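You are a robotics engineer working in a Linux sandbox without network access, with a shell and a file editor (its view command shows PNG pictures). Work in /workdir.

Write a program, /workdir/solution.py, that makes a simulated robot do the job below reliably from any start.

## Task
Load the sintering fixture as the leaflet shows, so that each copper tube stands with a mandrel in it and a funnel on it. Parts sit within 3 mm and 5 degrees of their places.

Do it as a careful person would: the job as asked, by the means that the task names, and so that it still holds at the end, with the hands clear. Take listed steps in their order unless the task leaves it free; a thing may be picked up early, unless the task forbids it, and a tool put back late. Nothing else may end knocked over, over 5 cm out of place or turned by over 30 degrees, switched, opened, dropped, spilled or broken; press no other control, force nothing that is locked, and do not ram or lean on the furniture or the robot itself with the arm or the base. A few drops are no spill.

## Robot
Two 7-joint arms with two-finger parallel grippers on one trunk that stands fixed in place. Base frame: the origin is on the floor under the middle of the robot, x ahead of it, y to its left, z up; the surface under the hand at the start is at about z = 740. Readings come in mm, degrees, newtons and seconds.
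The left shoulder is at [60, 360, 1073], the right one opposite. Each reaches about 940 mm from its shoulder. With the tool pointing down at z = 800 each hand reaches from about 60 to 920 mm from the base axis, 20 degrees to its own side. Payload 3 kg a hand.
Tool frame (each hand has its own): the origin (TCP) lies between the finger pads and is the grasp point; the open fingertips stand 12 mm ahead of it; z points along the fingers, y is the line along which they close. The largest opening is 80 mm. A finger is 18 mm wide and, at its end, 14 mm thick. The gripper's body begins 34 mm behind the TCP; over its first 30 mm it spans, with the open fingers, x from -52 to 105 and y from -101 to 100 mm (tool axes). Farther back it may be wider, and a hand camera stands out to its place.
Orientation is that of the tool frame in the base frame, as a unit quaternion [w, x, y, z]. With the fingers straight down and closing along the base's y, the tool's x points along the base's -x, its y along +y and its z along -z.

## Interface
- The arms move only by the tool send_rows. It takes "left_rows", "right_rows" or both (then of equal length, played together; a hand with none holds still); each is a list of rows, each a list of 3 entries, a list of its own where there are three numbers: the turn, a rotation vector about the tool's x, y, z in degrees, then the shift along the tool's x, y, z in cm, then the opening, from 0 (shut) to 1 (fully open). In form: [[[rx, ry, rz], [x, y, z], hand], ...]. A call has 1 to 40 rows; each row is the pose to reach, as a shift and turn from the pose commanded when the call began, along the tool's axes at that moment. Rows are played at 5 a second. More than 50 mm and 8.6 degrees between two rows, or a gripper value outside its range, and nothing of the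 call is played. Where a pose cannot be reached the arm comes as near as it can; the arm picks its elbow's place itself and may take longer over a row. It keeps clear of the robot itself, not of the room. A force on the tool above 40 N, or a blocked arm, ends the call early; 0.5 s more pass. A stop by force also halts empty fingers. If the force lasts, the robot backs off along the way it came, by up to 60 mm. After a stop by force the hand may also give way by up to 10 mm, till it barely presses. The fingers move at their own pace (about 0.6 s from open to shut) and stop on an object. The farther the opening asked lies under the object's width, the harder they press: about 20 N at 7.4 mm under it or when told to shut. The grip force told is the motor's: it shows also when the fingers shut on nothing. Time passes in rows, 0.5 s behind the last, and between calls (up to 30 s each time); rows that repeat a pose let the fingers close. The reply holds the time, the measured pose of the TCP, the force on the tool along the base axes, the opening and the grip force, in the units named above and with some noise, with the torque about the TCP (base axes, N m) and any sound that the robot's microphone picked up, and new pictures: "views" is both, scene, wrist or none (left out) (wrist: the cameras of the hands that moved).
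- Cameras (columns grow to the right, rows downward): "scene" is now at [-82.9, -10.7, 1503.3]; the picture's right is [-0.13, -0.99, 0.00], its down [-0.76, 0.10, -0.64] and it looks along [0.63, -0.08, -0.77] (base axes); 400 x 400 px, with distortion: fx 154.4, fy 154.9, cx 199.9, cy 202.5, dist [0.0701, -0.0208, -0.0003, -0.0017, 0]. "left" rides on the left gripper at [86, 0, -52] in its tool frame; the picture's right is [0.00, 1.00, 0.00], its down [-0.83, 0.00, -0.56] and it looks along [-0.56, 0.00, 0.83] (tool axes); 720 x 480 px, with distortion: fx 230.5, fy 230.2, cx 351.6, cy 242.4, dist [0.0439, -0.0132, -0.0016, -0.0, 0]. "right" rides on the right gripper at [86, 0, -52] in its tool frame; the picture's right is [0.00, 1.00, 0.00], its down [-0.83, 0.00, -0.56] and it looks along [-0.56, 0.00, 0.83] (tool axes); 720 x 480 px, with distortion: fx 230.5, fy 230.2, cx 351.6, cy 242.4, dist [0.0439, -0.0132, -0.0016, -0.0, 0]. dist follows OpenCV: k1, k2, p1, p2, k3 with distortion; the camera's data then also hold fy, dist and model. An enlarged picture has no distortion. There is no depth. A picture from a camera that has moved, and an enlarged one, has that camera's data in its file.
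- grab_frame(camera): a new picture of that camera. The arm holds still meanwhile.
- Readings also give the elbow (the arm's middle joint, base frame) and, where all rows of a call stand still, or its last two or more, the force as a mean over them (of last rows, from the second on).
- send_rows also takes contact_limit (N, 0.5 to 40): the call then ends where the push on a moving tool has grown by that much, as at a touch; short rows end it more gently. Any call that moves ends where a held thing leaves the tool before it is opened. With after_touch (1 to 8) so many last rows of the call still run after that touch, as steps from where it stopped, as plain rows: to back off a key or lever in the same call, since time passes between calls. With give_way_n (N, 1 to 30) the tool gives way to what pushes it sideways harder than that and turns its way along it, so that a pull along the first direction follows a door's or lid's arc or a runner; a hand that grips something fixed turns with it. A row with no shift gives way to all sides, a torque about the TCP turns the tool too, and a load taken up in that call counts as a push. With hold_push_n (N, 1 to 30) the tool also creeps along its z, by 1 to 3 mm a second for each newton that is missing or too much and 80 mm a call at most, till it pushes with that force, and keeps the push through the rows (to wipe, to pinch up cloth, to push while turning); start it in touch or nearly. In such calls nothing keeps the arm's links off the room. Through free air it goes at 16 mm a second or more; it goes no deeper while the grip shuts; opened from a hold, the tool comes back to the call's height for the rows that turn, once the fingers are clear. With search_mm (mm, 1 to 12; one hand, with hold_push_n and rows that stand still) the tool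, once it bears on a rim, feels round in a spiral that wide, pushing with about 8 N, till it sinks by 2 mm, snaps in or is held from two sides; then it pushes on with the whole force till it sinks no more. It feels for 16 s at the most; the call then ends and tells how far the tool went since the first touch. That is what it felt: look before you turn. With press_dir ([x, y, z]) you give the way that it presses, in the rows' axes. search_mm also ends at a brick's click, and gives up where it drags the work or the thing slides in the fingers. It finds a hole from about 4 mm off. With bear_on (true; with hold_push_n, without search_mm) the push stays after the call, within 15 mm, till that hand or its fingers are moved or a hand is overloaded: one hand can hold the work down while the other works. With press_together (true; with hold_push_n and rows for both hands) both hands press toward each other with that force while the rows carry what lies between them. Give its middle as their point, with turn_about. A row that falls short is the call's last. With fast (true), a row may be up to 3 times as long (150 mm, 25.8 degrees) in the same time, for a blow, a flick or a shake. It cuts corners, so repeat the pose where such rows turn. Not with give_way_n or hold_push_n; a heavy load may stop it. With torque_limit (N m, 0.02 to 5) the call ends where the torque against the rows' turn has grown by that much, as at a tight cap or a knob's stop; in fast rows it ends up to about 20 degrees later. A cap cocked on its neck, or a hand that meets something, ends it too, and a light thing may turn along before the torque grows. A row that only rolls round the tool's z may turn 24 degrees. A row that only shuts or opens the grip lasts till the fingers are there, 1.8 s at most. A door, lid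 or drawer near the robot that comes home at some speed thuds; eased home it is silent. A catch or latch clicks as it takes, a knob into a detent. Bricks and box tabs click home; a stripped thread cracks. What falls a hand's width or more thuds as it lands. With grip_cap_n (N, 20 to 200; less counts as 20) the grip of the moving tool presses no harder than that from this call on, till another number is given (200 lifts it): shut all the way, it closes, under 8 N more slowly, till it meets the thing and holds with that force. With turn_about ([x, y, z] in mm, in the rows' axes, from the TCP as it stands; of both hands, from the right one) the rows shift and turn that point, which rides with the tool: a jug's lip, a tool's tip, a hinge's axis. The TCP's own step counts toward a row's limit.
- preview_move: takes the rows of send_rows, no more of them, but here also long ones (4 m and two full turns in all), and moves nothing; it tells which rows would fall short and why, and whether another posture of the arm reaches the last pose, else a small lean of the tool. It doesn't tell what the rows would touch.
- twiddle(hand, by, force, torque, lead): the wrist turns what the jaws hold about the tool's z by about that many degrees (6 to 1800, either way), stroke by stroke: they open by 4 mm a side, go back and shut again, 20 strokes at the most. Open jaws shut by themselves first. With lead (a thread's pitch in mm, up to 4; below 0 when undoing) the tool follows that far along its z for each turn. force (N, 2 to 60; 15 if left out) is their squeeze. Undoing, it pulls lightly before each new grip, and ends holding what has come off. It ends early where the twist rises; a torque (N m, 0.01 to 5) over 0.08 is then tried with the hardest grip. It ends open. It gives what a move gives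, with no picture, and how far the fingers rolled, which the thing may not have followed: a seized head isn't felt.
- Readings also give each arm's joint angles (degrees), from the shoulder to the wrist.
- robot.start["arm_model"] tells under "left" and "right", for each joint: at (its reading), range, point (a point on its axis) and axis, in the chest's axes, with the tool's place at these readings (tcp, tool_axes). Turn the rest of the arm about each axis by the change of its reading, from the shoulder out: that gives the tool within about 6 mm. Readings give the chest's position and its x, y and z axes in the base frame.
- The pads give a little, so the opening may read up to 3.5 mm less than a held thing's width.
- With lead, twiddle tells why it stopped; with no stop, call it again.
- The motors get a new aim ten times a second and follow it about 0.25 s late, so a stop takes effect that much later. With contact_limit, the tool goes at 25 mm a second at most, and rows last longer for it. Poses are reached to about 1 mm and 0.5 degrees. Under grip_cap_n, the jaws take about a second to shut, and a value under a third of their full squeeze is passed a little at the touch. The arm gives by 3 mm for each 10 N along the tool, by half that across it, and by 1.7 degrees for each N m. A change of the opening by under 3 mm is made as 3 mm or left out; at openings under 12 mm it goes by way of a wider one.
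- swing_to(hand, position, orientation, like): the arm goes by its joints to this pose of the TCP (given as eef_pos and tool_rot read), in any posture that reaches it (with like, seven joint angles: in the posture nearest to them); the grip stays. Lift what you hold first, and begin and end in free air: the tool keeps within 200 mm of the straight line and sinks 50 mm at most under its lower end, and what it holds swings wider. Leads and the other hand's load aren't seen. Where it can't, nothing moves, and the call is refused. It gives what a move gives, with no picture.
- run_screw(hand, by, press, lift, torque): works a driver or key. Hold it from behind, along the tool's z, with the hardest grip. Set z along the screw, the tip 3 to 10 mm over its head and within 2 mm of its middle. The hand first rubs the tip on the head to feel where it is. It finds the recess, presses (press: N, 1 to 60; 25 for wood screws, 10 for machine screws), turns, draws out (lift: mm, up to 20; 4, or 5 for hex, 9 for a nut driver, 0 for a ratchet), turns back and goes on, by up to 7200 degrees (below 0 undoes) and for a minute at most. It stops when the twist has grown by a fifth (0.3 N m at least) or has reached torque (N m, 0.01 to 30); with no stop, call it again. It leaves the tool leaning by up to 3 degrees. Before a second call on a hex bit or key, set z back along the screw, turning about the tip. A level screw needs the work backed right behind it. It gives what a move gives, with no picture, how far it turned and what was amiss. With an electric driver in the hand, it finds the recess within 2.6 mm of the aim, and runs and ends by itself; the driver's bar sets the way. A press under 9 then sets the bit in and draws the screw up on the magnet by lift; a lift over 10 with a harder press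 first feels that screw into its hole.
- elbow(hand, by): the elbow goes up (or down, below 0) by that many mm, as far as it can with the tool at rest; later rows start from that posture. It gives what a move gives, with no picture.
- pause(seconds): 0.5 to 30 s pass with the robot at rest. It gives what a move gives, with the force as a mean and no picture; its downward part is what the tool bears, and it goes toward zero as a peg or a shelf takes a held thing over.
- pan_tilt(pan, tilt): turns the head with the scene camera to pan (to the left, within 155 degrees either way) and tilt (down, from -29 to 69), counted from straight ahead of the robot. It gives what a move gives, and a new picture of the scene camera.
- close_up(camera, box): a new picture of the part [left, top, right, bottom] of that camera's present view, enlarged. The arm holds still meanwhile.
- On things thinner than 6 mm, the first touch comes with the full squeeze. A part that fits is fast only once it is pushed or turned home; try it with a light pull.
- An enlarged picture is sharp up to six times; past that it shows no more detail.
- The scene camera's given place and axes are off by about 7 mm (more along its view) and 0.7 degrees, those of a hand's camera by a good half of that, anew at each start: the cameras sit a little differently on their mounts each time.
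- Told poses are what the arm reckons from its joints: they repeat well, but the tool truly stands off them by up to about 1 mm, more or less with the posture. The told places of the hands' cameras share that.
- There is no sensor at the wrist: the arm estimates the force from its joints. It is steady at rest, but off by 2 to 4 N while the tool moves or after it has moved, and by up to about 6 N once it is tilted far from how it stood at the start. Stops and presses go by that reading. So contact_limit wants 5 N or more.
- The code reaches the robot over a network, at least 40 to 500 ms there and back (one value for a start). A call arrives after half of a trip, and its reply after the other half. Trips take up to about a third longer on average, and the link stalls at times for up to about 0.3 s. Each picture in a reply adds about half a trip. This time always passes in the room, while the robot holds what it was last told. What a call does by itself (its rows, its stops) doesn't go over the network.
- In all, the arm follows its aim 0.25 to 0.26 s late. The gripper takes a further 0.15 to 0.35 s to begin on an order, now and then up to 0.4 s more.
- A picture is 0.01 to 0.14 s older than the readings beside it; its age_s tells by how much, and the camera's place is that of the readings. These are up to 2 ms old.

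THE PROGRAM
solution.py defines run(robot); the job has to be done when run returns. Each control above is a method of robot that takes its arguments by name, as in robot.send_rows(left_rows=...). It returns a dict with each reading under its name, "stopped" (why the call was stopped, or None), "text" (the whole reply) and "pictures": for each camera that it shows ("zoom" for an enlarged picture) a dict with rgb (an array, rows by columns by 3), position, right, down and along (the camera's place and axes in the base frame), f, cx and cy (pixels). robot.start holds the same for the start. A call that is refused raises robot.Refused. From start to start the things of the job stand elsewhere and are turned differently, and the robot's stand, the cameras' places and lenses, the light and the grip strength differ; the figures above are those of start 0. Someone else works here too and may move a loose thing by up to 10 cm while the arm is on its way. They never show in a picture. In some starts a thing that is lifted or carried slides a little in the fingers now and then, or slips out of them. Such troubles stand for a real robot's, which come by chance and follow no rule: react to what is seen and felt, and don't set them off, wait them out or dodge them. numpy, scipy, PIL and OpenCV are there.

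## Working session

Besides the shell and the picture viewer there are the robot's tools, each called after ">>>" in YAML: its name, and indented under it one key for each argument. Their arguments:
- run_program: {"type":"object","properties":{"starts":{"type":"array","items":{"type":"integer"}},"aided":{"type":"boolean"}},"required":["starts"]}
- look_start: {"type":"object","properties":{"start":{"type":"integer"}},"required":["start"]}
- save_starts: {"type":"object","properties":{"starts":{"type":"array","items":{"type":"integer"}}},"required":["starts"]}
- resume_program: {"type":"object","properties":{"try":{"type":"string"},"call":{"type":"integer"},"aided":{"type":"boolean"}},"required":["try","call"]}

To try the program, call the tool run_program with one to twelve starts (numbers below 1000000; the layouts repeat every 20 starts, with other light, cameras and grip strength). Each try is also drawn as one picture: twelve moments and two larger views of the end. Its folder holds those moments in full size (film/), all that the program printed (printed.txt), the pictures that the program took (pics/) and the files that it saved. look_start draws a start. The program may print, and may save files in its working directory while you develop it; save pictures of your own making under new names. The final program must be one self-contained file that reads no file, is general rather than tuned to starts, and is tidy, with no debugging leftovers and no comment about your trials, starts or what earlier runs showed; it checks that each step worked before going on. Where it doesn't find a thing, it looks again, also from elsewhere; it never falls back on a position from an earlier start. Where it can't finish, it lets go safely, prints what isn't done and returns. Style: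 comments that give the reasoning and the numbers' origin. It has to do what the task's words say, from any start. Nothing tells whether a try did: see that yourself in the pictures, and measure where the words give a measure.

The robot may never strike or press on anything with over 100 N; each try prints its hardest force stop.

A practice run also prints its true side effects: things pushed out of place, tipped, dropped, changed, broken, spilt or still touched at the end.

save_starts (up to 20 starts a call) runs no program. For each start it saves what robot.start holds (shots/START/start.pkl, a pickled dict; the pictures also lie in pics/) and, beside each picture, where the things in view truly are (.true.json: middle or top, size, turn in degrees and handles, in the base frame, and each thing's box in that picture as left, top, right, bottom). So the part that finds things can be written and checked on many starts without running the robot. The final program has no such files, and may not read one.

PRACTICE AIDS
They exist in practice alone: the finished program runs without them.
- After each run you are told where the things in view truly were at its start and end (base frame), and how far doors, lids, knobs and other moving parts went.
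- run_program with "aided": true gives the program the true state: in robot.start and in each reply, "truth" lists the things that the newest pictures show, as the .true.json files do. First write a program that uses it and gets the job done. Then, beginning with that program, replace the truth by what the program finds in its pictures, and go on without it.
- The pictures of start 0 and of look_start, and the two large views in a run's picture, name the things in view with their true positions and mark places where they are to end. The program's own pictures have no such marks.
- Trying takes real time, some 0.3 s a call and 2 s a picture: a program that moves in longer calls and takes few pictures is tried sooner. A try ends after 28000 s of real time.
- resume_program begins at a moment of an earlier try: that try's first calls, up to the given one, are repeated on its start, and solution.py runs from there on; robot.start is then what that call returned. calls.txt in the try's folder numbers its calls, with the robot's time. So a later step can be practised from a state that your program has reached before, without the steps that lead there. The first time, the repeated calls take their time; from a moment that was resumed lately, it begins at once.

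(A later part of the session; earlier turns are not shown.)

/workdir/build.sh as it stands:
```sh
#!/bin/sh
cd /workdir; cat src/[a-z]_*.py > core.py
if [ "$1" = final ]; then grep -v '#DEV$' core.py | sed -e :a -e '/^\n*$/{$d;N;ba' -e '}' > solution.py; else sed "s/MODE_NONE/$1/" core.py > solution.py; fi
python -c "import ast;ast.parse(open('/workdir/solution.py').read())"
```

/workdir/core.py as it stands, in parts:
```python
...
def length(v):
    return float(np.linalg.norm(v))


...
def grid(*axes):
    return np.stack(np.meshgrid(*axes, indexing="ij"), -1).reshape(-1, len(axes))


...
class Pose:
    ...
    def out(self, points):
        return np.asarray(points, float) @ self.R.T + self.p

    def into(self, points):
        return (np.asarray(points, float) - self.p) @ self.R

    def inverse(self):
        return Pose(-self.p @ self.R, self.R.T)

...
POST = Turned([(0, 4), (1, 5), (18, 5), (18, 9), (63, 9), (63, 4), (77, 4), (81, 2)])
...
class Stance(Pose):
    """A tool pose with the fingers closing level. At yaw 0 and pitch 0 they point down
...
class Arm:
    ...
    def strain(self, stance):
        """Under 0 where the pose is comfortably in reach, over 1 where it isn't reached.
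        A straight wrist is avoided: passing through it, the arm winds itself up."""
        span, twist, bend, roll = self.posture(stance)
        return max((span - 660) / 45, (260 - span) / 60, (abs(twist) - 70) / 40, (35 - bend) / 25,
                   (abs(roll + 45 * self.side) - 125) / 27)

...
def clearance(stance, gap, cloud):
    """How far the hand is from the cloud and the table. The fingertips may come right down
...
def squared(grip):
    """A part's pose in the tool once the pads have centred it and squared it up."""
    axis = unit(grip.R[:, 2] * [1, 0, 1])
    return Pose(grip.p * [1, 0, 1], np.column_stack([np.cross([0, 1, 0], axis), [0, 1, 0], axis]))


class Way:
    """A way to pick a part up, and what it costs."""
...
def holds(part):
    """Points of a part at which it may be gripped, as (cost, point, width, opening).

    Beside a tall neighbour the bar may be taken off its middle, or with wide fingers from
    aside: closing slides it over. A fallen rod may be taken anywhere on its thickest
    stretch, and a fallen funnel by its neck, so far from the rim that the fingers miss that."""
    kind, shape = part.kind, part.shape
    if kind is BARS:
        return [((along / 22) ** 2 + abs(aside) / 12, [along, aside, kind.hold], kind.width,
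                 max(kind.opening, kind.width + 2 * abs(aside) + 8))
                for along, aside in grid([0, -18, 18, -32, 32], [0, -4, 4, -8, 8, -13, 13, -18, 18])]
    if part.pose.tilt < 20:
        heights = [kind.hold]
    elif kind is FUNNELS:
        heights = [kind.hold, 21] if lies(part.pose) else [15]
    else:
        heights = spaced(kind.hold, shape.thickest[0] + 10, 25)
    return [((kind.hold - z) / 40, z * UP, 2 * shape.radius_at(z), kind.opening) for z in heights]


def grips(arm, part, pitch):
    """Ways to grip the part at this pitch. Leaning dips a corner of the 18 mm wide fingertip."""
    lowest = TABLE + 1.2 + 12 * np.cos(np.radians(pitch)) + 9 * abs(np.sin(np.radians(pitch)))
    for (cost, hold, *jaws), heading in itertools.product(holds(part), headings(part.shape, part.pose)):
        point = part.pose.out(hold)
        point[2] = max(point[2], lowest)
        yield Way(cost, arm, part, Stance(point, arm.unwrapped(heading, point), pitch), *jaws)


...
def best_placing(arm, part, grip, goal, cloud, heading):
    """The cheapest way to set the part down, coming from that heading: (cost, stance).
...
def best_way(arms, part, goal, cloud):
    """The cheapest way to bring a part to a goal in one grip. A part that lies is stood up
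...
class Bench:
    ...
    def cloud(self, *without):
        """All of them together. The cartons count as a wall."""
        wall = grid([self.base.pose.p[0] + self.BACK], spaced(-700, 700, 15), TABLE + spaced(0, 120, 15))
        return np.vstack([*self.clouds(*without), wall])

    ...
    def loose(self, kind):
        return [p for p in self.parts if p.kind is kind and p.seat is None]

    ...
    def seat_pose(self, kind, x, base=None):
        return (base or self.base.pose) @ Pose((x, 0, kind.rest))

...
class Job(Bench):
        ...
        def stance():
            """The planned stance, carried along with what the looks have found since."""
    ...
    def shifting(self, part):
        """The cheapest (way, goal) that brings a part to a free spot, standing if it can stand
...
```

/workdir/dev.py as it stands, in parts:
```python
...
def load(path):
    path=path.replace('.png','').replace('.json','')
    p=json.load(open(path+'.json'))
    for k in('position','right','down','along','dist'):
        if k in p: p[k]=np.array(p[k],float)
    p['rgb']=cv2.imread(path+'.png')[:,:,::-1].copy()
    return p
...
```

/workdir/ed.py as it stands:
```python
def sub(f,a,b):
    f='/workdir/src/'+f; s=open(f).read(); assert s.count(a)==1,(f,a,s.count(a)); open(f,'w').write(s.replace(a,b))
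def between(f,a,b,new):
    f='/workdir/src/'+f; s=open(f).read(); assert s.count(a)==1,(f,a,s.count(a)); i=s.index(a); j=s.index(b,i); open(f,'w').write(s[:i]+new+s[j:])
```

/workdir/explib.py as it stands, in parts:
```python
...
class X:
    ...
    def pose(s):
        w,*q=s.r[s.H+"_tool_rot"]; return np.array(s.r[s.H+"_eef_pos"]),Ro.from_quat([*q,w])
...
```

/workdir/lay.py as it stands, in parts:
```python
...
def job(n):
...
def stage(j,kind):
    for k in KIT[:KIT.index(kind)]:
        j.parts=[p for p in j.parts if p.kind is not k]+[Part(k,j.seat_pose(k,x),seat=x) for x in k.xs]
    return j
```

```bash
cd /workdir && tail -32 runs/035_start42/log.txt | cut -c1-190; cat src/z_dev.py | head -70
```

```text
213   391   stand? tube [696.4 96.2 740.1] 0.47 [4.1 6.6 3.9]
213   391   stand? tube [701.5 74.9 739.6] 0.73 [2.9 49.9 50.8]
213   391 stand tube 1.08 [701.5 74.9 739.6] 2
213   391   loose? tube [499.4 98.5 745.8] 89.92 7.28 0.20 0.06
213   391   loose? tube [499.7 96.5 745.6] 89.28 -175.91 0.24 0.07
213   391   loose? tube [662.4 -379.8 746.0] 89.84 130.42 0.17 0.05
213   391   loose? tube [667.6 -366.0 746.0] 90.23 -53.93 0.15 0.04
213   391   loose? tube [493.7 144.0 745.9] 90.10 103.49 0.21 0.06
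213   391   loose? tube [500.2 145.2 745.9] 89.92 -84.80 0.46 0.14
213   391   loose? tube [553.3 97.6 745.6] 89.07 0.00 0.23 0.07
213   391   loose? tube [552.6 101.4 745.7] 90.72 -174.88 0.19 0.06
213   391   loose? tube [744.2 6.7 746.1] 90.19 18.14 0.19 0.06
213   391   loose? tube [738.1 5.4 746.0] 89.48 -160.92 0.17 0.05
213   391 pick tube right 2.69 [701.5 74.9 842.6] 60.00 12.00 26
216   409   swing left [-0.6 -0.1 -0.4]
218   414   swing right [0.1 -0.9 -0.2]
220   417   still? [701.5 74.9 739.6] 1.00 1.07 0.48
222   419   stand [0.5 0.8 0.1] 0.54
222   419   sight [0.4 1.1 -0.3] 0.45
225   423   steady [-0.3 0.3 0.9] 0.66 0.60
226   424   grip 11.20 [21.2 0.0 93.9] [0.4 0.6 -1.3]
227   427  put -48.00 2.20 105.00 12.64
232   432   seat [-0.3 -0.3 0.0] 0.31 [-0.6 0.4 -1.7] 0.29
232   432   hand SLID [-0.0 0.3 -0.1] 0.56 [0.1 0.3 -0.6] 0.62 [68.8 53.6 64.1]
233   434 STOP right [665.1 -202.7 942.7] stopped in row 3 (right hand): the force on the tool passed its limit at 40 N (the readings are from after the stop); the commanded pose is now the 
234   438   down 61.61 [4.1 -1.9 61.6] [4.0 0.1 0.1]
235   440   down 61.41 [4.3 -1.8 61.4] [4.2 -0.9 -1.1]
236   442  put -48.00 2.26 135.00 14.65
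241   445   seat [-0.3 0.0 0.1] 0.32 [-0.7 0.3 -1.7] 0.30
241   445   hand SLID [-0.7 -0.2 0.3] 0.24 [4.2 -0.6 11.2] 0.61 [75.1 56.5 49.7]
242   448 DRIFT right [4.1 -1.5 17.2] [0.3 0.9 -0.2]
248   460   swing right [-0.3 0.2 -0.2]

import pickle, os, traceback  #DEV
_LOG, _TAGS, _N = [], [], [0, 0.0]  #DEV
def log(*a, tag=None, side=None):  #DEV
    def f(x):  #DEV
        if isinstance(x, np.ndarray): return "[" + " ".join(f"{v:.1f}" for v in x) + "]"  #DEV
        return f"{x:.2f}" if isinstance(x, (float, np.floating)) else str(x)  #DEV
    _LOG.append(f"{_N[0]:3d} {_N[1]:5.0f} " + " ".join(f(x) for x in a))  #DEV
    if tag: _TAGS.append(dict(line=_LOG[-1], n=tag[0].lens.get("n"), arm=tag[0].arm.name, gap=tag[0].gap, mount=(tag[0].arm.mount.p, tag[0].arm.mount.R), bias=tag[0].arm.bias, tone=tag[0].arm.table_tone, pose=(tag[1].pose.p, tag[1].pose.R), uv=np.vstack([t.uv for t in tag[1].traces])))  #DEV
    if side: _TAGS[-1]["side"] = dict(n=side.lens.get("n"), arm=side.arm.name, gap=side.gap, mount=(side.arm.mount.p, side.arm.mount.R), bias=side.arm.bias, tone=side.arm.table_tone, told=(side.told.p, side.told.R), uv=tag[1].traces[-1].uv); _TAGS[-1]["uv"] = tag[1].traces[1].uv  #DEV
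class _Rec:  #DEV
    def __init__(s, r): s.r, s.start, s.Refused, s.calls = r, r.start, r.Refused, []  #DEV
    def __getattr__(s, name):  #DEV
        def call(**k):  #DEV
            rep = getattr(s.r, name)(**k); _N[0] += 1; _N[1] = rep.get("clock", _N[1])  #DEV
            for p in (rep.get("pictures") or {}).values(): p["n"] = _N[0]  #DEV
            s.calls.append((name, k, {**rep, "pictures": {c: {a: b for a, b in p.items() if a != "rgb"} for c, p in (rep.get("pictures") or {}).items()}}))  #DEV
            return rep  #DEV
        return call  #DEV
_run = run  #DEV
def run(robot):  #DEV
    rec = _Rec(robot)  #DEV
    try: _run(rec)  #DEV
    except Exception: print(traceback.format_exc()[-900:])  #DEV
    open("log.txt", "w").write("\n".join(_LOG) + "\n"); pickle.dump((rec.start, rec.calls, _TAGS), open("rec.pkl", "wb"))  #DEV
MODE = "MODE_NONE"  #DEV
_RNG = np.random.default_rng()  #DEV
def inject_grip(arm, part):  #DEV
    if "SLIDE" not in MODE or "PIN" in MODE and part.kind is not POSTS: return lambda g: g  #DEV
    most = {POSTS: 13, BARS: 5, TUBES: 20, MANDRELS: 21, FUNNELS: 10}[part.kind]  #DEV
    up, swing = _RNG.uniform(20, 28) if "PIN" in MODE and part.kind is POSTS else _RNG.uniform(0.15, 1) * most, _RNG.choice([0, 0, 1]) * _RNG.uniform(-6, 6)  #DEV
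    before = arm.stance  #DEV
    after = Stance(before.p + up * UP, before.heading, before.pitch + swing); arm.go(after, pace=8)  #DEV
    def off(g):  #DEV
        arm.gap = 18 if "PIN" in MODE else arm.gap; log("  inject", up, swing, g.p, turn_of(g.R)); return squared(before.inverse() @ after @ g)  #DEV
    return off  #DEV
_DROPPED = set()  #DEV
def inject_drop(job, arm, part, goal):  #DEV
    if "DROP" not in MODE or part.kind.name[0] not in MODE or (part.kind in _DROPPED and not (part.kind is FUNNELS and part.pose.tilt < 20 and len(job.empty_seats(FUNNELS)) == 1 and 1 not in _DROPPED and not _DROPPED.add(1))) or (part.kind is FUNNELS and goal.p[2] < 800) or (part.kind.stand and _RNG.random() < 0.4 and job.waiting(part.kind)): return  #DEV
    _DROPPED.add(part.kind); s = arm.stance; cloud = job.cloud()  #DEV
    if not part.kind.stand:  #DEV
        with contextlib.suppress(FellShort): arm.go(Stance(s.p + 10 * UP, s.heading + _RNG.uniform(-10, 10), s.pitch + _RNG.choice([-1, 1]) * (_RNG.uniform(20, 45) if part.kind is FUNNELS else 8)))  #DEV
    elif "EDGE" in MODE: arm.go(Stance(s.p + 6 * circle(12)[_RNG.integers(12)], s.heading, s.pitch + _RNG.uniform(-6, 6)))  #DEV
    else:  #DEV
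        for _ in range(300):  #DEV
            p = s.p + np.r_[_RNG.normal(0, 120, 2), 0]; p[2] = TABLE + part.kind.hold * 0.85 + 12  #DEV
            t = Stance(p, arm.unwrapped(_RNG.uniform(-180, 180), p), _RNG.choice([-32, 32])); c = middle(part.shape, t @ part.grip)  #DEV
            if effort(arm, t, 50, cloud, 100) < 4 and job.vacant(c - [80, 0, 0]) and not len(near(cloud, c, 75)): break  #DEV
        job.travel(arm, t)  #DEV
    log("DROP", part.kind.name, arm.tool.p, arm.tool.p - s.p); arm.grip(part.kind.width + 12); raise Slipped  #DEV
_survey = Job.survey  #DEV
def _inv(job, fallen=True):  #DEV
    _survey(job, fallen); L = [p for p in job.loose(FUNNELS) if lies(p.pose)]  #DEV
    if "INV" not in MODE or not L or 2 in _DROPPED: return  #DEV
    part = L[0]; cloud = job.cloud(part); opts = []  #DEV
    for arm in job.arms:  #DEV
        for w in grips(arm, part, 24):  #DEV
            g = squared(w.stance.inverse() @ part.pose); c = effort(arm, w.stance, 48, cloud, 75)  #DEV
            for spot in job.free_spots(part, 55)[:4]:  #DEV
                for h in range(0, 360, 45):  #DEV
                    t = Stance(spot.p, arm.unwrapped(h, spot.p), -50); t = t.moved((TABLE + 1 - (t @ g).out(FUNNEL.skin)[:, 2].min()) * UP)  #DEV
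                    if (t @ g).tilt > 140: opts.append((c + effort(arm, t, 48, cloud, 75), w, t))  #DEV
    c, w, t = min(opts, key=lambda o: o[0]); log("DROP invert", c)  #DEV
    if c < np.inf and job.pick(w):  #DEV
        _DROPPED.add(2); job.travel(w.arm, t.moved(50 * UP)); w.arm.go(t, pace=3, touch=7); job.release(w.arm, 48, 930); job.lost_at = t.p; _survey(job)  #DEV
Job.survey = _inv  #DEV
```

```bash
cd /workdir && grep -n -v "loose?\|stand?\|still?" runs/035_start42/log.txt | awk '$1 ~ /:(1[3-5][0-9])$/ || ($2>=128 && $2<=155)' | cut -c1-200; python - <<'EOF'
import pickle
s,c,t=pickle.load(open('/workdir/runs/035_start42/rec.pkl','rb'))
for i in range(145,153):
    n,k,r=c[i]; print(i+1,n,k.get('contact_limit'),[ (a,len(k[a]),k[a][-1][2]) for a in k if 'rows' in a],r.get('stopped') and r['stopped'][:90],r.get('heard'),r['left_eef_pos'],r['left_finger_gap'],r['left_wrist_force'],r['right_eef_pos'],r['right_finger_gap'])
EOF
```

```text
86:132   226   check [-0.3 -0.8 0.5] 0.36 0.60 0.60
87:132   226 pick tube right 2.62 [711.1 33.0 842.7] 60.00 12.00 26
89:136   239   stand [0.2 0.1 -0.1] 0.56
90:136   239   sight [0.3 0.3 -0.4] 0.53
91:139   243   steady [-0.0 0.1 1.1] 0.25 0.56
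92:141   246   grip 11.70 [20.7 -0.0 94.4] [0.8 0.0 -0.9]
93:142   247  put -48.00 2.07 105.00 12.13
94:147   252   seat [-0.1 0.1 0.0] 0.57 [-1.2 -0.0 -1.6] 0.69
95:147   252   hand SLID [0.3 -0.1 0.1] 0.62 [0.4 -0.1 -0.3] 0.69 [67.3 70.1 68.4]
96:149   263   down 0.04 [-0.0 0.7 0.0] [0.2 1.0 0.0]
97:152   266   check [-0.1 -0.1 -8.4] 0.17 0.19 0.16
98:154   270   check [0.1 0.1 -8.5] 0.82 0.40 0.32
99:156   274   check [0.2 0.0 -8.5] 0.86 0.29 0.22Traceback (most recent call last):
  File "<stdin>", line 4, in <module>
KeyError: 'left_eef_pos'
```

```bash
cd /workdir && python - <<'EOF'
import pickle
s,c,t=pickle.load(open('/workdir/runs/035_start42/rec.pkl','rb'))
for i in range(146,152):
    n,k,r=c[i]
    if n=='send_rows': print(i+1,r['clock'],k.get('contact_limit'),[ (a,len(k[a]),k[a][-1][2]) for a in k if 'rows' in a],r.get('stopped') and r['stopped'][:90],r.get('heard'),r['right_eef_pos'],r['right_finger_gap'],r['right_wrist_force'])
EOF
sed -n 72,86p runs/035_start42/log.txt | cut -c1-160
```

```text
148 254.9 None [('right_rows', 3, 0.0)] None None [660.7, -200.8, 927.5] 11.7 [-0.1, 0.1, -1.4]
149 262.8 7.0 [('right_rows', 38, 0.0)] stopped in row 37 (right hand): the force on the tool changed by as much as was asked; the None [660.5, -200.3, 843.7] 11.7 [0.2, 1.0, 0.0]
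150 264.2 None [('right_rows', 2, 0.325)] None crash [660.2, -201.1, 843.6] 25.5 [-0.7, -0.8, -0.9]
151 265.5 None [('right_rows', 4, 0.325)] None None [660.6, -201.2, 896.6] 25.5 [-0.7, 0.3, -3.2]
108   183   loose? guide bar [522.9 -215.2 746.1] 0.00 100.90 0.52 0.52
108   183 found guide bar [531.8 -261.7 746.2] 0.00 0.69
108   183 pick guide bar right 4.86 [528.4 -244.0 755.8] 100.89 -24.00 50
111   196   swing left [0.1 -0.0 -0.0]
113   200   swing right [0.5 0.4 -0.1]
115   205   still? [531.8 -261.7 740.2] 1.00 0.86 0.76
115   205   still? [435.8 -286.7 739.9] 1.00 0.86 0.43
117   207   sight [0.3 -0.7 0.0] 0.00 0.70 0.70
120   210   steady [0.1 -0.2 -0.2] 0.00 0.69
121   212   grip 35.90 [10.3 -0.0 22.5] [-1.5 0.8 1.8]
122   214  put 0.00 1.26 89.92 -24.03
127   218   seat [-0.1 -0.8 0.4] 0.61 [-1.0 0.6 -2.4] 0.69
127   218   hand  [-0.0 0.4 0.2] 0.64 [0.1 0.4 0.2] 0.64 [63.3 64.6 63.7]
129   224   down 0.07 [0.2 -0.1 0.1] [-1.8 0.0 -1.1]
132   226   check [-0.3 -0.8 0.5] 0.36 0.60 0.60
```

```bash
cd /workdir && python - <<'EOF'
from ed import *
between('e_plan.py','    Beside a tall neighbour the bar may be taken','    if part.pose.tilt < 20:','''    The bar is taken between two tube holes, where it is solid from side to side; beside a
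    tall neighbour also with wide fingers from aside, as closing slides it over. A fallen rod
    may be taken anywhere on its thickest stretch, and a fallen funnel by its neck, so far
    from the rim that the fingers miss that."""
    kind, shape = part.kind, part.shape
    if kind is BARS:
        return [(abs(abs(along) - 24) / 8 + abs(aside) / 12, [along, aside, kind.hold], kind.width,
                 max(kind.opening, kind.width + 2 * abs(aside) + 8))
                for along, aside in grid([-24, 24, -17, 17, -31, 31], [0, -4, 4, -8, 8, -13, 13, -18, 18])]
''')
sub('e_plan.py','''    """Ways to grip the part at this pitch. Leaning dips a corner of the 18 mm wide fingertip."""
''','''    """Ways to grip the part at this pitch. Leaning dips a corner of the 18 mm wide fingertip,
    and leaves little of the pads on the thin bar, so for that it costs extra."""
    extra = abs(pitch) / 5 * (part.kind is BARS)
''')
sub('e_plan.py','yield Way(cost, arm, part, Stance(point','yield Way(cost + extra, arm, part, Stance(point')
EOF
sh build.sh >/dev/null; cat > t31.py <<'EOF'
import lay,core,time
from core import *
for n in range(20):
    j=lay.job(n); p=j.loose(BARS)[0]; g=j.seat_pose(BARS,0)
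    grown=[j.seat_pose(POSTS,x).out(POST.skin) for x in POSTS.xs]
    later=best_way(j.arms,p,g,np.vstack([j.cloud(p),*grown])).cost; sh=''
    if later>3 and length(p.pose.p-j.base.pose.p)<230:
        w,goal=j.shifting(p); sh=f"shift {w.cost:.1f} {w.stance and w.stance.pitch} {'YES' if w.cost<later-1 else 'no'}"
    j=lay.stage(j,BARS); t=time.time(); w=best_way(j.arms,p,g,j.cloud(p)); t=time.time()-t
    c,s=best_placing(w.arm,p,squared(w.stance.inverse()@p.pose),g,j.cloud(p),w.stance.heading)
    print(n,f"later {later:.1f} cost {w.cost:.1f} {w.arm.name} pitch {w.stance.pitch} at {p.pose.into(w.stance.p).round()} strain {w.arm.strain(w.stance):.2f} {w.arm.strain(s):.2f} room {clearance(w.stance,w.opening,j.cloud(p)):.0f} t {t:.1f}",sh)
EOF
python t31.py
```

```text
0 later 2.3 cost 2.3 right pitch 0.0 at [-24.   0.  14.] strain 0.50 -0.15 room 38 t 0.4 
1 later 1.3 cost 1.3 left pitch 0.0 at [-24.   0.  13.] strain 0.13 -0.49 room 31 t 0.3 
2 later 4.3 cost 4.3 left pitch 0.0 at [31.  0. 13.] strain 0.32 0.46 room 12 t 0.5 shift 8.2 -12.0 no
3 later 4.2 cost 4.2 right pitch 0.0 at [-24.  -0.  14.] strain 0.79 -0.25 room 12 t 0.4 shift 6.1 0.0 no
4 later 2.5 cost 2.5 left pitch 0.0 at [-24.   0.  14.] strain 0.54 -0.50 room 20 t 0.2 
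5 later 2.3 cost 2.3 right pitch 0.0 at [-24.  -0.  13.] strain 0.49 -0.49 room 23 t 0.3 
6 later 1.9 cost 1.9 right pitch 0.0 at [24. -0. 13.] strain 0.43 -0.36 room 30 t 0.3 
7 later 1.6 cost 1.6 left pitch 0.0 at [-24.  -0.  14.] strain 0.28 -0.49 room 20 t 0.3 
8 later 1.1 cost 1.1 left pitch 0.0 at [-24.   0.  13.] strain 0.22 -0.31 room 48 t 0.1 
9 later 1.4 cost 1.4 right pitch 0.0 at [-24.   0.  14.] strain -0.10 -0.36 room 7 t 0.4 
10 later 0.8 cost 0.8 left pitch 0.0 at [24.  0. 14.] strain -0.11 0.03 room 16 t 0.2 
11 later 1.0 cost 1.0 right pitch 0.0 at [24.  0. 14.] strain 0.17 -0.50 room 43 t 0.3 
12 later 2.9 cost 2.9 left pitch 0.0 at [24. 18. 14.] strain -0.21 -0.34 room 6 t 0.2 
13 later 0.7 cost 0.7 right pitch 0.0 at [-24.   0.  14.] strain 0.03 -0.36 room 23 t 0.4 
14 later 1.4 cost 1.4 left pitch 0.0 at [-24.   0.  14.] strain 0.31 -0.44 room 20 t 0.5 
15 later 3.2 cost 3.2 right pitch 0.0 at [24.  0. 14.] strain -0.08 0.64 room 20 t 0.4 shift 1.2 0.0 YES
16 later 0.4 cost 0.4 right pitch 0.0 at [-24.  -0.  14.] strain -0.27 -0.14 room 30 t 0.4 
17 later 1.2 cost 1.2 right pitch 0.0 at [-24.  -0.  14.] strain -0.06 0.18 room 20 t 0.3 
18 later 0.8 cost 0.8 right pitch 0.0 at [24. -0. 14.] strain -0.11 -0.49 room 33 t 0.4 
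19 later 1.1 cost 1.1 left pitch 0.0 at [-24.  -0.  14.] strain -0.31 -0.34 room 8 t 0.2 
```

```bash
cd /workdir && sh build.sh && tail -3 solution.py | cut -c1-80
```

```text
    if c < np.inf and job.pick(w):  #DEV
        _DROPPED.add(2); job.travel(w.arm, t.moved(50 * UP)); w.arm.go(t, pace=3
Job.survey = _inv  #DEV
```

>>> run_program:
  starts: [83,82,80,84,86,72]

```text
start 83: the program ran to its end; ended at 500 s after 239 calls; force stops 0; side effects: none; picture: runs/082_start83/film.png
truly, at the start (base frame, mm): ceramic post middle [505.0, 152.0, 792.0], turned -99.0 degrees; ceramic post middle [498.0, 109.0, 792.0], turned -99.0 degrees; guide bar middle [757.0, 1.0, 746.0], turned 90.0 degrees; swaged tube middle [722.0, 271.0, 801.0], turned -120.0 degrees; swaged tube middle [700.0, 233.0, 801.0], turned -120.0 degrees; swaged tube middle [678.0, 195.0, 801.0], turned -120.0 degrees; steel mandrel middle [568.0, -207.0, 813.0], turned -97.0 degrees; steel mandrel middle [563.0, -251.0, 813.0], turned -97.0 degrees; steel mandrel middle [558.0, -295.0, 813.0], turned -97.0 degrees; powder funnel middle [608.0, 53.0, 765.0], turned 38.0 degrees; powder funnel middle [560.0, -49.0, 765.0], turned -138.0 degrees; powder funnel middle [618.0, -404.0, 765.0], turned -4.0 degrees; mandrel stand middle [563.0, -251.0, 755.0], turned -97.0 degrees; post stand middle [502.0, 131.0, 755.0], turned -99.0 degrees; tube stand middle [700.0, 233.0, 755.0], turned -120.0 degrees
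truly, at the end (base frame, mm): ceramic post middle [660.0, -145.0, 791.0], turned -130.0 degrees; ceramic post middle [660.0, 54.0, 791.0], turned -118.0 degrees; guide bar middle [602.0, -48.0, 781.0], turned -143.0 degrees; swaged tube middle [722.0, 271.0, 801.0], turned -120.0 degrees; swaged tube middle [700.0, 233.0, 801.0], turned -120.0 degrees; swaged tube middle [678.0, 195.0, 801.0], turned -120.0 degrees; steel mandrel middle [568.0, -207.0, 813.0], turned -97.0 degrees; steel mandrel middle [563.0, -251.0, 813.0], turned -97.0 degrees; steel mandrel middle [558.0, -295.0, 813.0], turned -97.0 degrees; powder funnel middle [608.0, 53.0, 765.0], turned 38.0 degrees; powder funnel middle [558.0, -49.0, 765.0], turned -138.0 degrees; powder funnel middle [618.0, -404.0, 765.0], turned -4.0 degrees
Not finished: no further guide bar is to be found in reach. Not put in: 1 x guide bar, 3 x tube, 3 x mandrel, 3 x funnel.

start 82: the program ran to its end; ended at 705 s after 307 calls; force stops 0; side effects: none; picture: runs/082_start82/film.png
truly, at the start (base frame, mm): ceramic post middle [521.0, 178.0, 792.0], turned -84.0 degrees; ceramic post middle [525.0, 134.0, 792.0], turned -84.0 degrees; guide bar middle [530.0, -261.0, 746.0], turned 94.0 degrees; swaged tube middle [693.0, 118.0, 801.0], turned -78.0 degrees; swaged tube middle [702.0, 75.0, 801.0], turned -78.0 degrees; swaged tube middle [711.0, 32.0, 801.0], turned -78.0 degrees; steel mandrel middle [638.0, -400.0, 813.0], turned -93.0 degrees; steel mandrel middle [636.0, -444.0, 813.0], turned -93.0 degrees; steel mandrel middle [634.0, -488.0, 813.0], turned -93.0 degrees; powder funnel middle [466.0, 18.0, 765.0], turned -68.0 degrees; powder funnel middle [718.0,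 -442.0, 765.0], turned 136.0 degrees; powder funnel middle [436.0, -287.0, 765.0], turned -34.0 degrees; post stand middle [523.0, 156.0, 755.0], turned -84.0 degrees; tube stand middle [702.0, 75.0, 755.0], turned -78.0 degrees; mandrel stand middle [636.0, -444.0, 755.0], turned -93.0 degrees
truly, at the end (base frame, mm): ceramic post middle [660.0, -245.0, 791.0], turned -130.0 degrees; ceramic post middle [660.0, -55.0, 791.0], turned -98.0 degrees; guide bar middle [660.0, -150.0, 819.0], turned 90.0 degrees; swaged tube middle [660.0, -102.0, 803.0], turned -93.0 degrees; swaged tube middle [660.0, -150.0, 803.0], turned -32.0 degrees; swaged tube middle [660.0, -198.0, 803.0], turned -32.0 degrees; steel mandrel middle [660.0, -199.0, 823.0], turned -79.0 degrees; steel mandrel middle [659.0, -151.0, 824.0], turned -33.0 degrees; steel mandrel middle [660.0, -103.0, 823.0], turned -33.0 degrees; powder funnel middle [659.0, -151.0, 850.0], turned -52.0 degrees; powder funnel middle [660.0, -198.0, 850.0], turned -179.0 degrees; powder funnel middle [659.0, -101.0, 850.0], turned -94.0 degrees
The fixture is loaded.

start 80: the program ran to its end; ended at 649 s after 322 calls; force stops 0; side effects: none; picture: runs/082_start80/film.png
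truly, at the start (base frame, mm): ceramic post middle [459.0, 247.0, 792.0], turned -61.0 degrees; ceramic post middle [481.0, 209.0, 792.0], turned -61.0 degrees; guide bar middle [446.0, 21.0, 746.0], turned -93.0 degrees; swaged tube middle [581.0, 294.0, 801.0], turned -90.0 degrees; swaged tube middle [582.0, 250.0, 801.0], turned -90.0 degrees; swaged tube middle [582.0, 206.0, 801.0], turned -90.0 degrees; steel mandrel middle [487.0, -218.0, 813.0], turned -83.0 degrees; steel mandrel middle [493.0, -261.0, 813.0], turned -83.0 degrees; steel mandrel middle [498.0, -305.0, 813.0], turned -83.0 degrees; powder funnel middle [385.0, -179.0, 765.0], turned 0.0 degrees; powder funnel middle [551.0, -445.0, 765.0], turned 131.0 degrees; powder funnel middle [383.0, -349.0, 765.0], turned 141.0 degrees; mandrel stand middle [493.0, -261.0, 755.0], turned -83.0 degrees; tube stand middle [582.0, 250.0, 755.0], turned -90.0 degrees; sintering leaflet middle [817.0, -32.0, 873.0], turned -108.0 degrees; post stand middle [470.0, 228.0, 755.0], turned -61.0 degrees
truly, at the end (base frame, mm): ceramic post middle [610.0, -145.0, 791.0], turned -121.0 degrees; ceramic post middle [610.0, 45.0, 791.0], turned -77.0 degrees; guide bar middle [610.0, -50.0, 819.0], turned -90.0 degrees; swaged tube middle [610.0, -98.0, 803.0], turned -120.0 degrees; swaged tube middle [610.0, -50.0, 803.0], turned -90.0 degrees; swaged tube middle [610.0, -2.0, 803.0], turned -91.0 degrees; steel mandrel middle [609.0, -1.0, 823.0], turned -69.0 degrees; steel mandrel middle [611.0, -97.0, 824.0], turned -96.0 degrees; steel mandrel middle [610.0, -50.0, 823.0], turned -51.0 degrees; powder funnel middle [610.0, -1.0, 850.0], turned 11.0 degrees; powder funnel middle [611.0, -49.0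, 850.0], turned -153.0 degrees; powder funnel middle [611.0, -97.0, 850.0], turned 64.0 degrees; mandrel stand middle [493.0, -261.0, 755.0], turned -83.0 degrees
The fixture is loaded.

start 84: the program ran to its end; ended at 504 s after 292 calls; force stops 0; side effects: none; picture: runs/082_start84/film.png
truly, at the start (base frame, mm): ceramic post middle [503.0, 283.0, 792.0], turned -119.0 degrees; ceramic post middle [482.0, 245.0, 792.0], turned -119.0 degrees; guide bar middle [455.0, 0.0, 746.0], turned 89.0 degrees; swaged tube middle [688.0, 290.0, 801.0], turned -111.0 degrees; swaged tube middle [672.0, 249.0, 801.0], turned -111.0 degrees; swaged tube middle [656.0, 207.0, 801.0], turned -111.0 degrees; steel mandrel middle [662.0, -237.0, 813.0], turned -69.0 degrees; steel mandrel middle [678.0, -278.0, 813.0], turned -69.0 degrees; steel mandrel middle [694.0, -319.0, 813.0], turned -69.0 degrees; powder funnel middle [527.0, 35.0, 765.0], turned -83.0 degrees; powder funnel middle [748.0, -152.0, 765.0], turned -112.0 degrees; powder funnel middle [556.0, -309.0, 765.0], turned 60.0 degrees; post stand middle [493.0, 264.0, 755.0], turned -119.0 degrees; tube stand middle [672.0, 249.0, 755.0], turned -111.0 degrees; mandrel stand middle [678.0, -278.0, 755.0], turned -69.0 degrees
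truly, at the end (base frame, mm): ceramic post middle [660.0, -95.0, 791.0], turned -74.0 degrees; ceramic post middle [660.0, 95.0, 791.0], turned -134.0 degrees; guide bar middle [660.0, 0.0, 819.0], turned 90.0 degrees; swaged tube middle [660.0, -48.0, 803.0], turned -170.0 degrees; swaged tube middle [660.0, 48.0, 803.0], turned -155.0 degrees; swaged tube middle [660.0, 0.0, 803.0], turned -127.0 degrees; steel mandrel middle [659.0, 0.0, 823.0], turned -52.0 degrees; steel mandrel middle [659.0, -48.0, 823.0], turned -22.0 degrees; steel mandrel middle [659.0, 47.0, 823.0], turned -7.0 degrees; powder funnel middle [659.0, -1.0, 850.0], turned -68.0 degrees; powder funnel middle [660.0, -48.0, 850.0], turned -82.0 degrees; powder funnel middle [660.0, 47.0, 850.0], turned 180.0 degrees; post stand middle [492.0, 264.0, 755.0], turned -119.0 degrees
The fixture is loaded.

start 86: the program ran to its end; ended at 605 s after 309 calls; force stops 0; side effects: none; picture: runs/082_start86/film.png
truly, at the start (base frame, mm): ceramic post middle [463.0, 169.0, 792.0], turned -86.0 degrees; ceramic post middle [466.0, 125.0, 792.0], turned -86.0 degrees; guide bar middle [498.0, -24.0, 746.0], turned 36.0 degrees; swaged tube middle [728.0, 242.0, 801.0], turned -86.0 degrees; swaged tube middle [731.0, 198.0, 801.0], turned -86.0 degrees; swaged tube middle [734.0, 154.0, 801.0], turned -86.0 degrees; steel mandrel middle [703.0, -318.0, 813.0], turned -64.0 degrees; steel mandrel middle [722.0, -358.0, 813.0], turned -64.0 degrees; steel mandrel middle [742.0, -397.0, 813.0], turned -64.0 degrees; powder funnel middle [738.0, 40.0, 765.0], turned 111.0 degrees; powder funnel middle [507.0, -149.0, 765.0], turned -18.0 degrees; powder funnel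 middle [627.0, -316.0, 765.0], turned -177.0 degrees; tube stand middle [731.0, 198.0, 755.0], turned -86.0 degrees; post stand middle [465.0, 147.0, 755.0], turned -86.0 degrees; sintering leaflet middle [925.0, 52.0, 873.0], turned -77.0 degrees; mandrel stand middle [722.0, -357.0, 755.0], turned -64.0 degrees
truly, at the end (base frame, mm): ceramic post middle [660.0, -145.0, 791.0], turned -116.0 degrees; ceramic post middle [660.0, 45.0, 791.0], turned -86.0 degrees; guide bar middle [660.0, -50.0, 819.0], turned 90.0 degrees; swaged tube middle [660.0, -50.0, 803.0], turned -106.0 degrees; swaged tube middle [660.0, -2.0, 803.0], turned -72.0 degrees; swaged tube middle [660.0, -98.0, 803.0], turned -88.0 degrees; steel mandrel middle [659.0, -98.0, 823.0], turned -48.0 degrees; steel mandrel middle [659.0, -2.0, 823.0], turned -21.0 degrees; steel mandrel middle [658.0, -51.0, 824.0], turned -37.0 degrees; powder funnel middle [659.0, -51.0, 850.0], turned -130.0 degrees; powder funnel middle [660.0, -98.0, 850.0], turned -23.0 degrees; powder funnel middle [660.0, -1.0, 850.0], turned -102.0 degrees
The fixture is loaded.

start 72: the program ran to its end; ended at 697 s after 327 calls; force stops 0; side effects: none; picture: runs/082_start72/film.png
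truly, at the start (base frame, mm): ceramic post middle [541.0, 282.0, 792.0], turned -54.0 degrees; ceramic post middle [567.0, 246.0, 792.0], turned -54.0 degrees; guide bar middle [549.0, -220.0, 746.0], turned 89.0 degrees; swaged tube middle [756.0, 304.0, 801.0], turned -87.0 degrees; swaged tube middle [758.0, 260.0, 801.0], turned -87.0 degrees; swaged tube middle [760.0, 216.0, 801.0], turned -87.0 degrees; steel mandrel middle [647.0, -181.0, 813.0], turned -87.0 degrees; steel mandrel middle [649.0, -225.0, 813.0], turned -87.0 degrees; steel mandrel middle [651.0, -269.0, 813.0], turned -87.0 degrees; powder funnel middle [728.0, -317.0, 765.0], turned 48.0 degrees; powder funnel middle [844.0, -336.0, 765.0], turned 80.0 degrees; powder funnel middle [635.0, -349.0, 765.0], turned -120.0 degrees; post stand middle [554.0, 264.0, 755.0], turned -54.0 degrees; mandrel stand middle [649.0, -225.0, 755.0], turned -87.0 degrees; tube stand middle [758.0, 260.0, 755.0], turned -87.0 degrees; sintering leaflet middle [926.0, -12.0, 873.0], turned -91.0 degrees
truly, at the end (base frame, mm): ceramic post middle [710.0, 95.0, 791.0], turned -99.0 degrees; ceramic post middle [710.0, -95.0, 791.0], turned -55.0 degrees; guide bar middle [710.0, 0.0, 819.0], turned 90.0 degrees; swaged tube middle [710.0, 48.0, 803.0], turned -102.0 degrees; swaged tube middle [710.0, -48.0, 803.0], turned -73.0 degrees; swaged tube middle [710.0, 0.0, 803.0], turned -105.0 degrees; steel mandrel middle [709.0, 0.0, 823.0], turned -71.0 degrees; steel mandrel middle [709.0, 48.0, 823.0], turned -161.0 degrees; steel mandrel middle [710.0, -49.0, 824.0], turned -86.0 degrees; powder funnel middle [709.0, 47.0, 850.0], turned 18.0 degrees; powder funnel middle [711.0, -49.0, 850.0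], turned 141.0 degrees; powder funnel middle [710.0, 0.0, 850.0], turned -68.0 degrees
The fixture is loaded.
```

```bash
cd /workdir && grep -v "loose?\|stand?\|still?" runs/082_start83/log.txt | awk '$1>=95' | cut -c1-200 | head -70
```

```text
 96   200 found guide bar [756.2 -47.0 745.8] 0.00 0.51
 96   200 pick guide bar right 8.19 [748.1 -78.0 753.3] 89.74 0.00 60
100   209   sight [-0.1 2.1 0.2] 0.00 0.53 0.53
103   213   steady [-0.2 0.6 0.3] 0.00 0.50
104   216   grip 35.80 [-31.3 -0.0 13.2] [-0.9 -0.2 1.4]
105   218  put 0.00 0.24 89.70 -0.16
110   224   seat [-0.2 0.5 0.3] 0.70 [-3.2 -1.6 -0.9] 0.58
110   224   hand  [0.4 -0.2 -0.4] 0.49 [0.5 -0.2 -0.4] 0.49 [46.3 48.0 51.7]
112   232   down -6.30 [0.6 0.1 -6.3] [0.0 -1.7 3.6]
113   234  put 0.00 1.24 90.14 0.17
118   238   seat [-0.2 0.7 0.3] 0.69 [-3.3 -1.7 -0.9] 0.59
118   238   hand SLID [0.9 0.2 1.6] 0.48 [0.4 0.2 1.6] 0.49 [47.0 47.2 51.5]
120   246   down -6.02 [0.3 -0.1 -6.0] [0.9 -1.6 3.3]
121   248  put 0.00 2.33 89.84 -2.60
126   253   seat [-0.0 0.5 0.3] 0.69 [-3.3 -1.6 -1.1] 0.60
126   253   hand SLID [0.6 0.1 1.3] 0.46 [0.2 0.1 1.3] 0.47 [44.9 44.7 50.6]
128   260   down -5.60 [0.3 0.2 -5.6] [0.6 -1.2 2.6]
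129   262  put 0.00 3.43 89.73 -5.13
134   267   seat [-0.1 0.5 0.3] 0.70 [-3.2 -1.5 -1.0] 0.59
134   267   hand SLID [0.4 -0.1 1.3] 0.37 [0.2 -0.0 1.3] 0.47 [44.9 45.1 50.9]
136   274   down -6.43 [0.3 -0.1 -6.4] [1.3 -1.9 3.4]
140   285   down 0.36 [0.6 0.3 0.4] [0.3 -1.6 1.1]
142   288 pick guide bar right 11.58 [747.8 -68.4 753.8] 89.73 0.00 60
146   295   sight [-3.3 15.5 0.1] 0.00 0.55 0.55
146   295 pick guide bar right 16.41 [748.4 -59.9 754.8] -90.34 -12.00 52
150   308   sight [-0.3 -1.5 0.2] 0.00 0.55 0.55
153   313   steady [0.1 0.3 0.1] 0.00 0.68
154   316   grip 35.90 [27.3 0.0 20.5] [-0.9 0.2 2.6]
155   317  put 0.00 1.14 89.70 -11.85
160   327   seat [-0.0 0.3 0.2] 0.63 [-3.2 -1.6 -0.9] 0.58
160   327   hand  [0.9 -0.2 -0.2] 0.62 [0.9 -0.2 -0.2] 0.62 [64.3 65.1 54.9]
162   334   down -1.27 [0.8 0.2 -1.3] [-0.5 -0.1 0.0]
165   337   check [-2.2 -2.0 10.3] 0.23 0.24 0.24
167   342   check [0.9 0.4 4.9] 1.08 0.18 0.16
169   347   check [-2.7 0.2 9.6] 0.29 0.16 0.14
175   357 found guide bar [596.7 -43.0 746.0] 0.00 0.27
175   357 pick guide bar right 15.12 [580.3 -49.0 755.8] 33.36 -24.00 52
179   370   sight [-5.0 -3.4 0.1] 0.00 0.34 0.34
204   425   swing right [-0.1 -0.0 0.2]
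206   430   swing left [-0.3 -0.5 -0.6]
213   446   swing left [-0.0 0.0 -0.1]
215   450   swing right [0.2 0.5 -0.3]
230   479   swing right [-0.3 -0.0 -0.5]
232   484   swing left [-0.0 -0.4 -0.1]
239   500   swing left [-0.1 -0.1 0.3]
```

View /workdir/runs/082_start83/film.png

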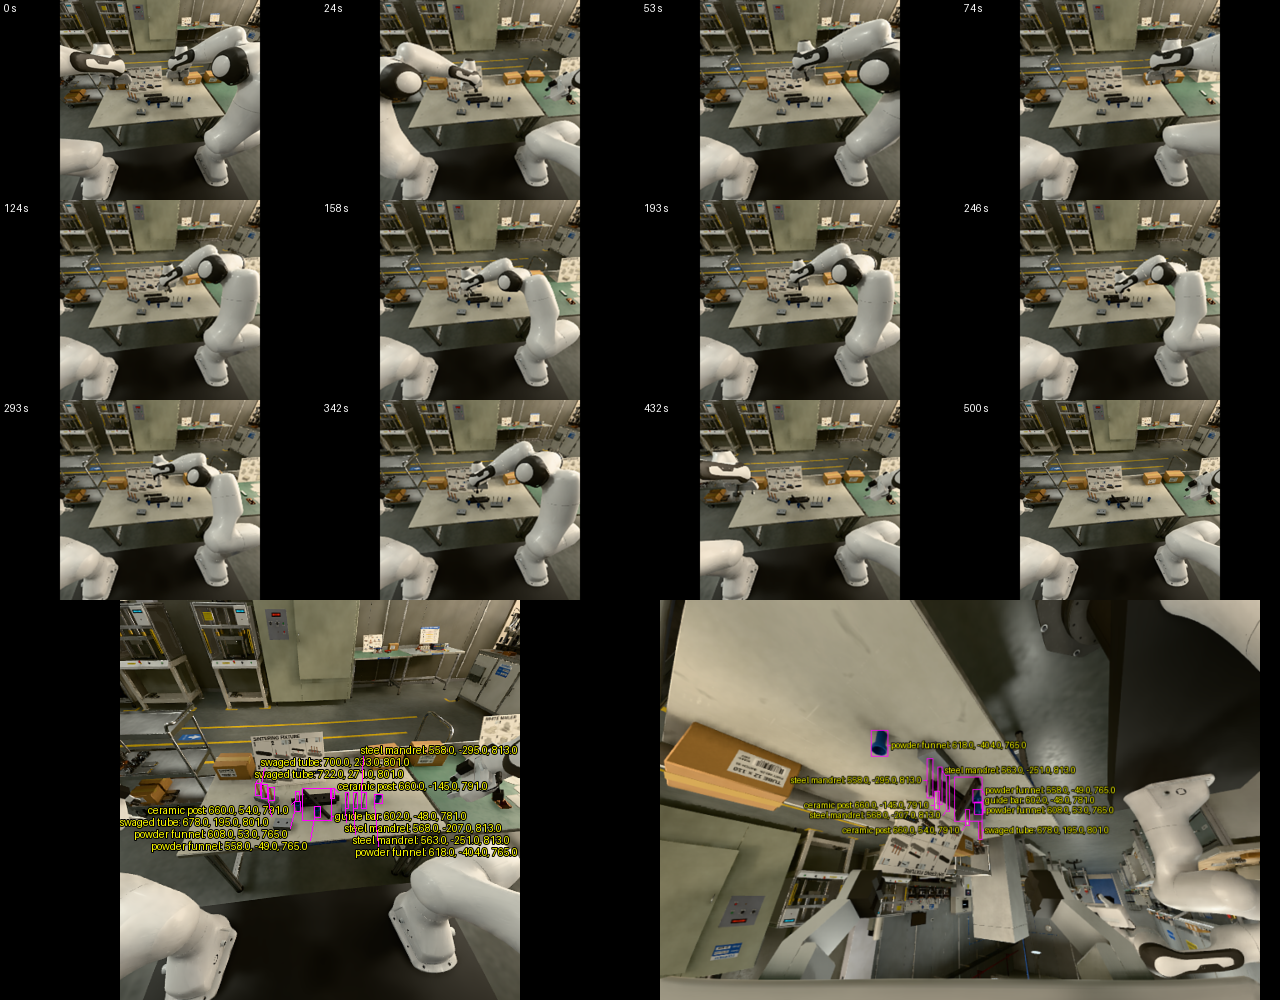

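```bash
cd /workdir && awk '$1<=104' runs/082_start83/log.txt | grep -v "stand?\|loose? funnel" | cut -c1-170 | head -70; cat rv.py
```

```text
  4     4 base [665.9 -52.7 739.9] 0.65 [1.17, 1.17, 1.1, 1.0, 0.84]
  7    16   swing right [-0.4 0.5 -0.7]
 27    47   swing left [-0.3 -0.2 -0.1]
 29    51   swing right [0.5 0.1 0.2]
 46    74 cal left [-0.5 0.3 -10.2] [0.7 -0.3 1.0] [659.8 -50.2 740.0] 89.70
 46    74 cal right [-0.8 -6.3 -7.3] [-0.7 0.3 0.8] [659.8 -50.2 740.0] 89.70
 46    74 leaflet [818.1 75.0 740.0] -88.06 0.64
 46    74 stand tube 1.17 [699.1 230.5 739.8] 3
 46    74 stand mandrel 1.37 [561.5 -251.6 739.9] 3
 46    74 stand post 1.27 [502.9 132.3 739.5] 2
 46    74   loose? guide bar [757.2 0.7 745.5] 0.00 89.51 0.69 0.69
 46    74   loose? guide bar [757.4 22.0 745.5] 0.00 89.42 0.47 0.47
 46    74   loose? guide bar [756.7 -47.1 745.6] 0.00 89.51 0.49 0.49
 46    74   loose? guide bar [757.6 48.0 745.6] 0.00 89.37 0.52 0.52
 46    74 found guide bar [757.2 0.7 745.5] 0.00 0.69
 46    74 found funnel [609.3 53.2 765.1] 0.00 0.59
 46    74 found funnel [616.1 -407.5 765.0] 0.00 0.50
 46    74 found funnel [559.9 -48.0 765.1] 0.00 0.46
 46    74 shift guide bar inf inf [444.8 -110.2 740.0] 0.00
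 46    74 pick post right 0.40 [506.6 154.0 808.5] 45.00 0.00 32
 48   108   still? [502.9 132.3 739.5] 1.00 0.93 0.66
 48   108   still? [757.2 0.7 739.5] 0.94 0.78 0.70
 48   108   still? [609.3 53.2 740.1] 1.00 0.90 0.65
 48   108   still? [559.9 -48.0 740.1] 1.00 1.17 0.70
 50   110   stand [-1.4 -1.1 1.0] 0.73
 50   110   sight [-0.1 -0.0 0.2] 0.76
 53   115   steady [-0.3 -0.1 0.4] 0.26 0.79
 54   117   grip 17.70 [0.2 0.0 56.8] [-0.6 -0.1 0.4]
 55   119  put -95.00 0.41 15.00 0.27
 60   126   seat [-0.2 0.6 0.3] 0.82 [-3.9 -2.3 -0.7] 0.57
 60   126   hand  [0.5 -0.0 0.0] 0.68 [0.6 -0.0 0.0] 0.68 [65.3 68.2 77.3]
 62   133   down 0.92 [0.3 0.2 0.9] [0.2 -1.9 2.1]
 65   136   check [-0.6 0.5 1.9] 0.11 0.76 0.76
 65   136 pick post right 0.22 [497.8 109.5 809.6] 45.00 0.00 32
 67   141   still? [501.5 131.2 740.6] 1.00 0.87 0.70
 67   141   still? [757.2 0.7 739.5] 1.00 0.73 0.72
 67   141   still? [609.3 53.2 740.1] 1.00 0.83 0.62
 67   141   still? [559.9 -48.0 740.1] 1.00 1.05 0.65
 69   143   stand [0.0 0.2 -0.1] 0.76
 69   143   sight [-0.2 -0.2 0.3] 0.81
 72   148   steady [-0.2 0.1 0.5] 0.23 0.79
 73   151   grip 17.70 [0.9 0.0 56.5] [0.2 1.4 2.0]
 74   153  put 95.00 0.09 30.00 0.35
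 79   158   seat [-0.5 0.1 0.2] 0.75 [-3.2 -1.8 -0.9] 0.59
 79   158   hand  [0.7 -0.1 -0.2] 0.67 [0.8 -0.1 -0.2] 0.67 [67.0 67.9 56.2]
 81   165   down 0.94 [-0.0 0.6 0.9] [0.2 0.2 2.1]
 84   168   check [-1.7 0.0 2.0] 0.18 0.77 0.77
 84   168 shift guide bar inf inf [444.8 -110.2 740.0] 0.00
 90   182   loose? guide bar [756.5 0.7 745.8] 0.00 89.70 0.74 0.59
 90   182   loose? guide bar [756.5 21.7 745.8] 0.00 89.71 0.48 0.33
 90   182   loose? guide bar [756.2 -47.1 745.8] 0.00 89.72 0.51 0.51
 90   182   loose? guide bar [756.6 48.5 745.8] 0.00 89.66 0.51 0.51
 90   182 found guide bar [756.5 0.7 745.8] 0.00 0.59
 90   182 shift guide bar inf inf [444.8 -110.2 740.0] 0.00
 96   200   loose? guide bar [756.6 0.7 745.7] 0.00 89.73 0.73 0.43
 96   200   loose? guide bar [756.5 21.9 745.8] 0.00 89.72 0.47 0.17
 96   200   loose? guide bar [756.2 -47.0 745.8] 0.00 89.74 0.51 0.51
 96   200   loose? guide bar [756.7 48.4 745.9] 0.00 89.65 0.50 0.50
 96   200 found guide bar [756.2 -47.0 745.8] 0.00 0.51
 96   200 pick guide bar right 8.19 [748.1 -78.0 753.3] 89.74 0.00 60
 98   207   still? [756.2 -47.0 739.8] 1.00 0.84 0.55
 98   207   still? [609.3 53.2 740.1] 0.89 0.70 0.58
 98   207   still? [559.9 -48.0 740.1] 1.00 0.85 0.51
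100   209   sight [-0.1 2.1 0.2] 0.00 0.53 0.53
103   213   steady [-0.2 0.6 0.3] 0.00 0.50
104   216   grip 35.80 [-31.3 -0.0 13.2] [-0.9 -0.2 1.4]
import sys,pickle,glob,cv2,numpy as np
import functools
@functools.lru_cache(None)
def rec(run): return pickle.load(open(f'/workdir/runs/{run}/rec.pkl','rb'))
import functools
@functools.lru_cache(None)
def files(run):
    F=sorted((f for f in glob.glob(f'/workdir/runs/{run}/pics/*.png') if not f.split('/')[-1].startswith('000')),key=lambda f:int(f.split('/')[-1].split('_')[0]))
    N=[i for i,c in enumerate(rec(run)[1],1) for _ in c[2]['pictures']]
    assert len(F)==len(N),(len(F),len(N))
    return dict(zip(N,F))
def pic(run,n): return cv2.imread(files(run)[n])
def show(run,ns,out='v.png',cols=3,scale=1,dots=True):
    T=rec(run)[2]; ims=[]
    for n in ns:
        im=cv2.resize(pic(run,n)[:480,:720],None,fx=scale,fy=scale,interpolation=cv2.INTER_CUBIC); im=cv2.copyMakeBorder(im,0,int(480*scale)-im.shape[0],0,int(720*scale)-im.shape[1],0)
        for k,t in enumerate([t for t in T if t['n']==n]):
            if dots:
                for u in t['uv']: cv2.circle(im,tuple(np.rint(((u+.5)*scale-.5)*16).astype(int).tolist()),12,[(0,0,255),(0,255,0),(255,0,255)][k%3],-1,cv2.LINE_AA,4)
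            cv2.putText(im,t['line'][:80],(3,14+14*k),0,.42,(0,255,255))
        ims.append(im)
    while len(ims)%cols: ims.append(ims[0]*0)
    cv2.imwrite(out,np.vstack([np.hstack(ims[i:i+cols]) for i in range(0,len(ims),cols)]))
def calls(run,a,b):
    for i,(name,k,r) in enumerate(rec(run)[1],1):
        if a<=i<=b and name=='send_rows':
            h='left' if 'left_rows' in k else 'right'
            print(i,h,len(k[h+'_rows']),np.round(k[h+'_rows'][-1][1],1),k.get('contact_limit'),r[h+'_eef_pos'],r[h+'_wrist_force'],r[h+'_finger_gap'],r[h+'_joint angles'],(r['stopped'] or '')[:160])
if __name__=='__main__':
    if sys.argv[2]=='c': calls(sys.argv[1],int(sys.argv[3]),int(sys.argv[4]))
    else: show(sys.argv[1],[int(a) for a in sys.argv[2:]],cols=2 if len(sys.argv)<=6 else 3)
```

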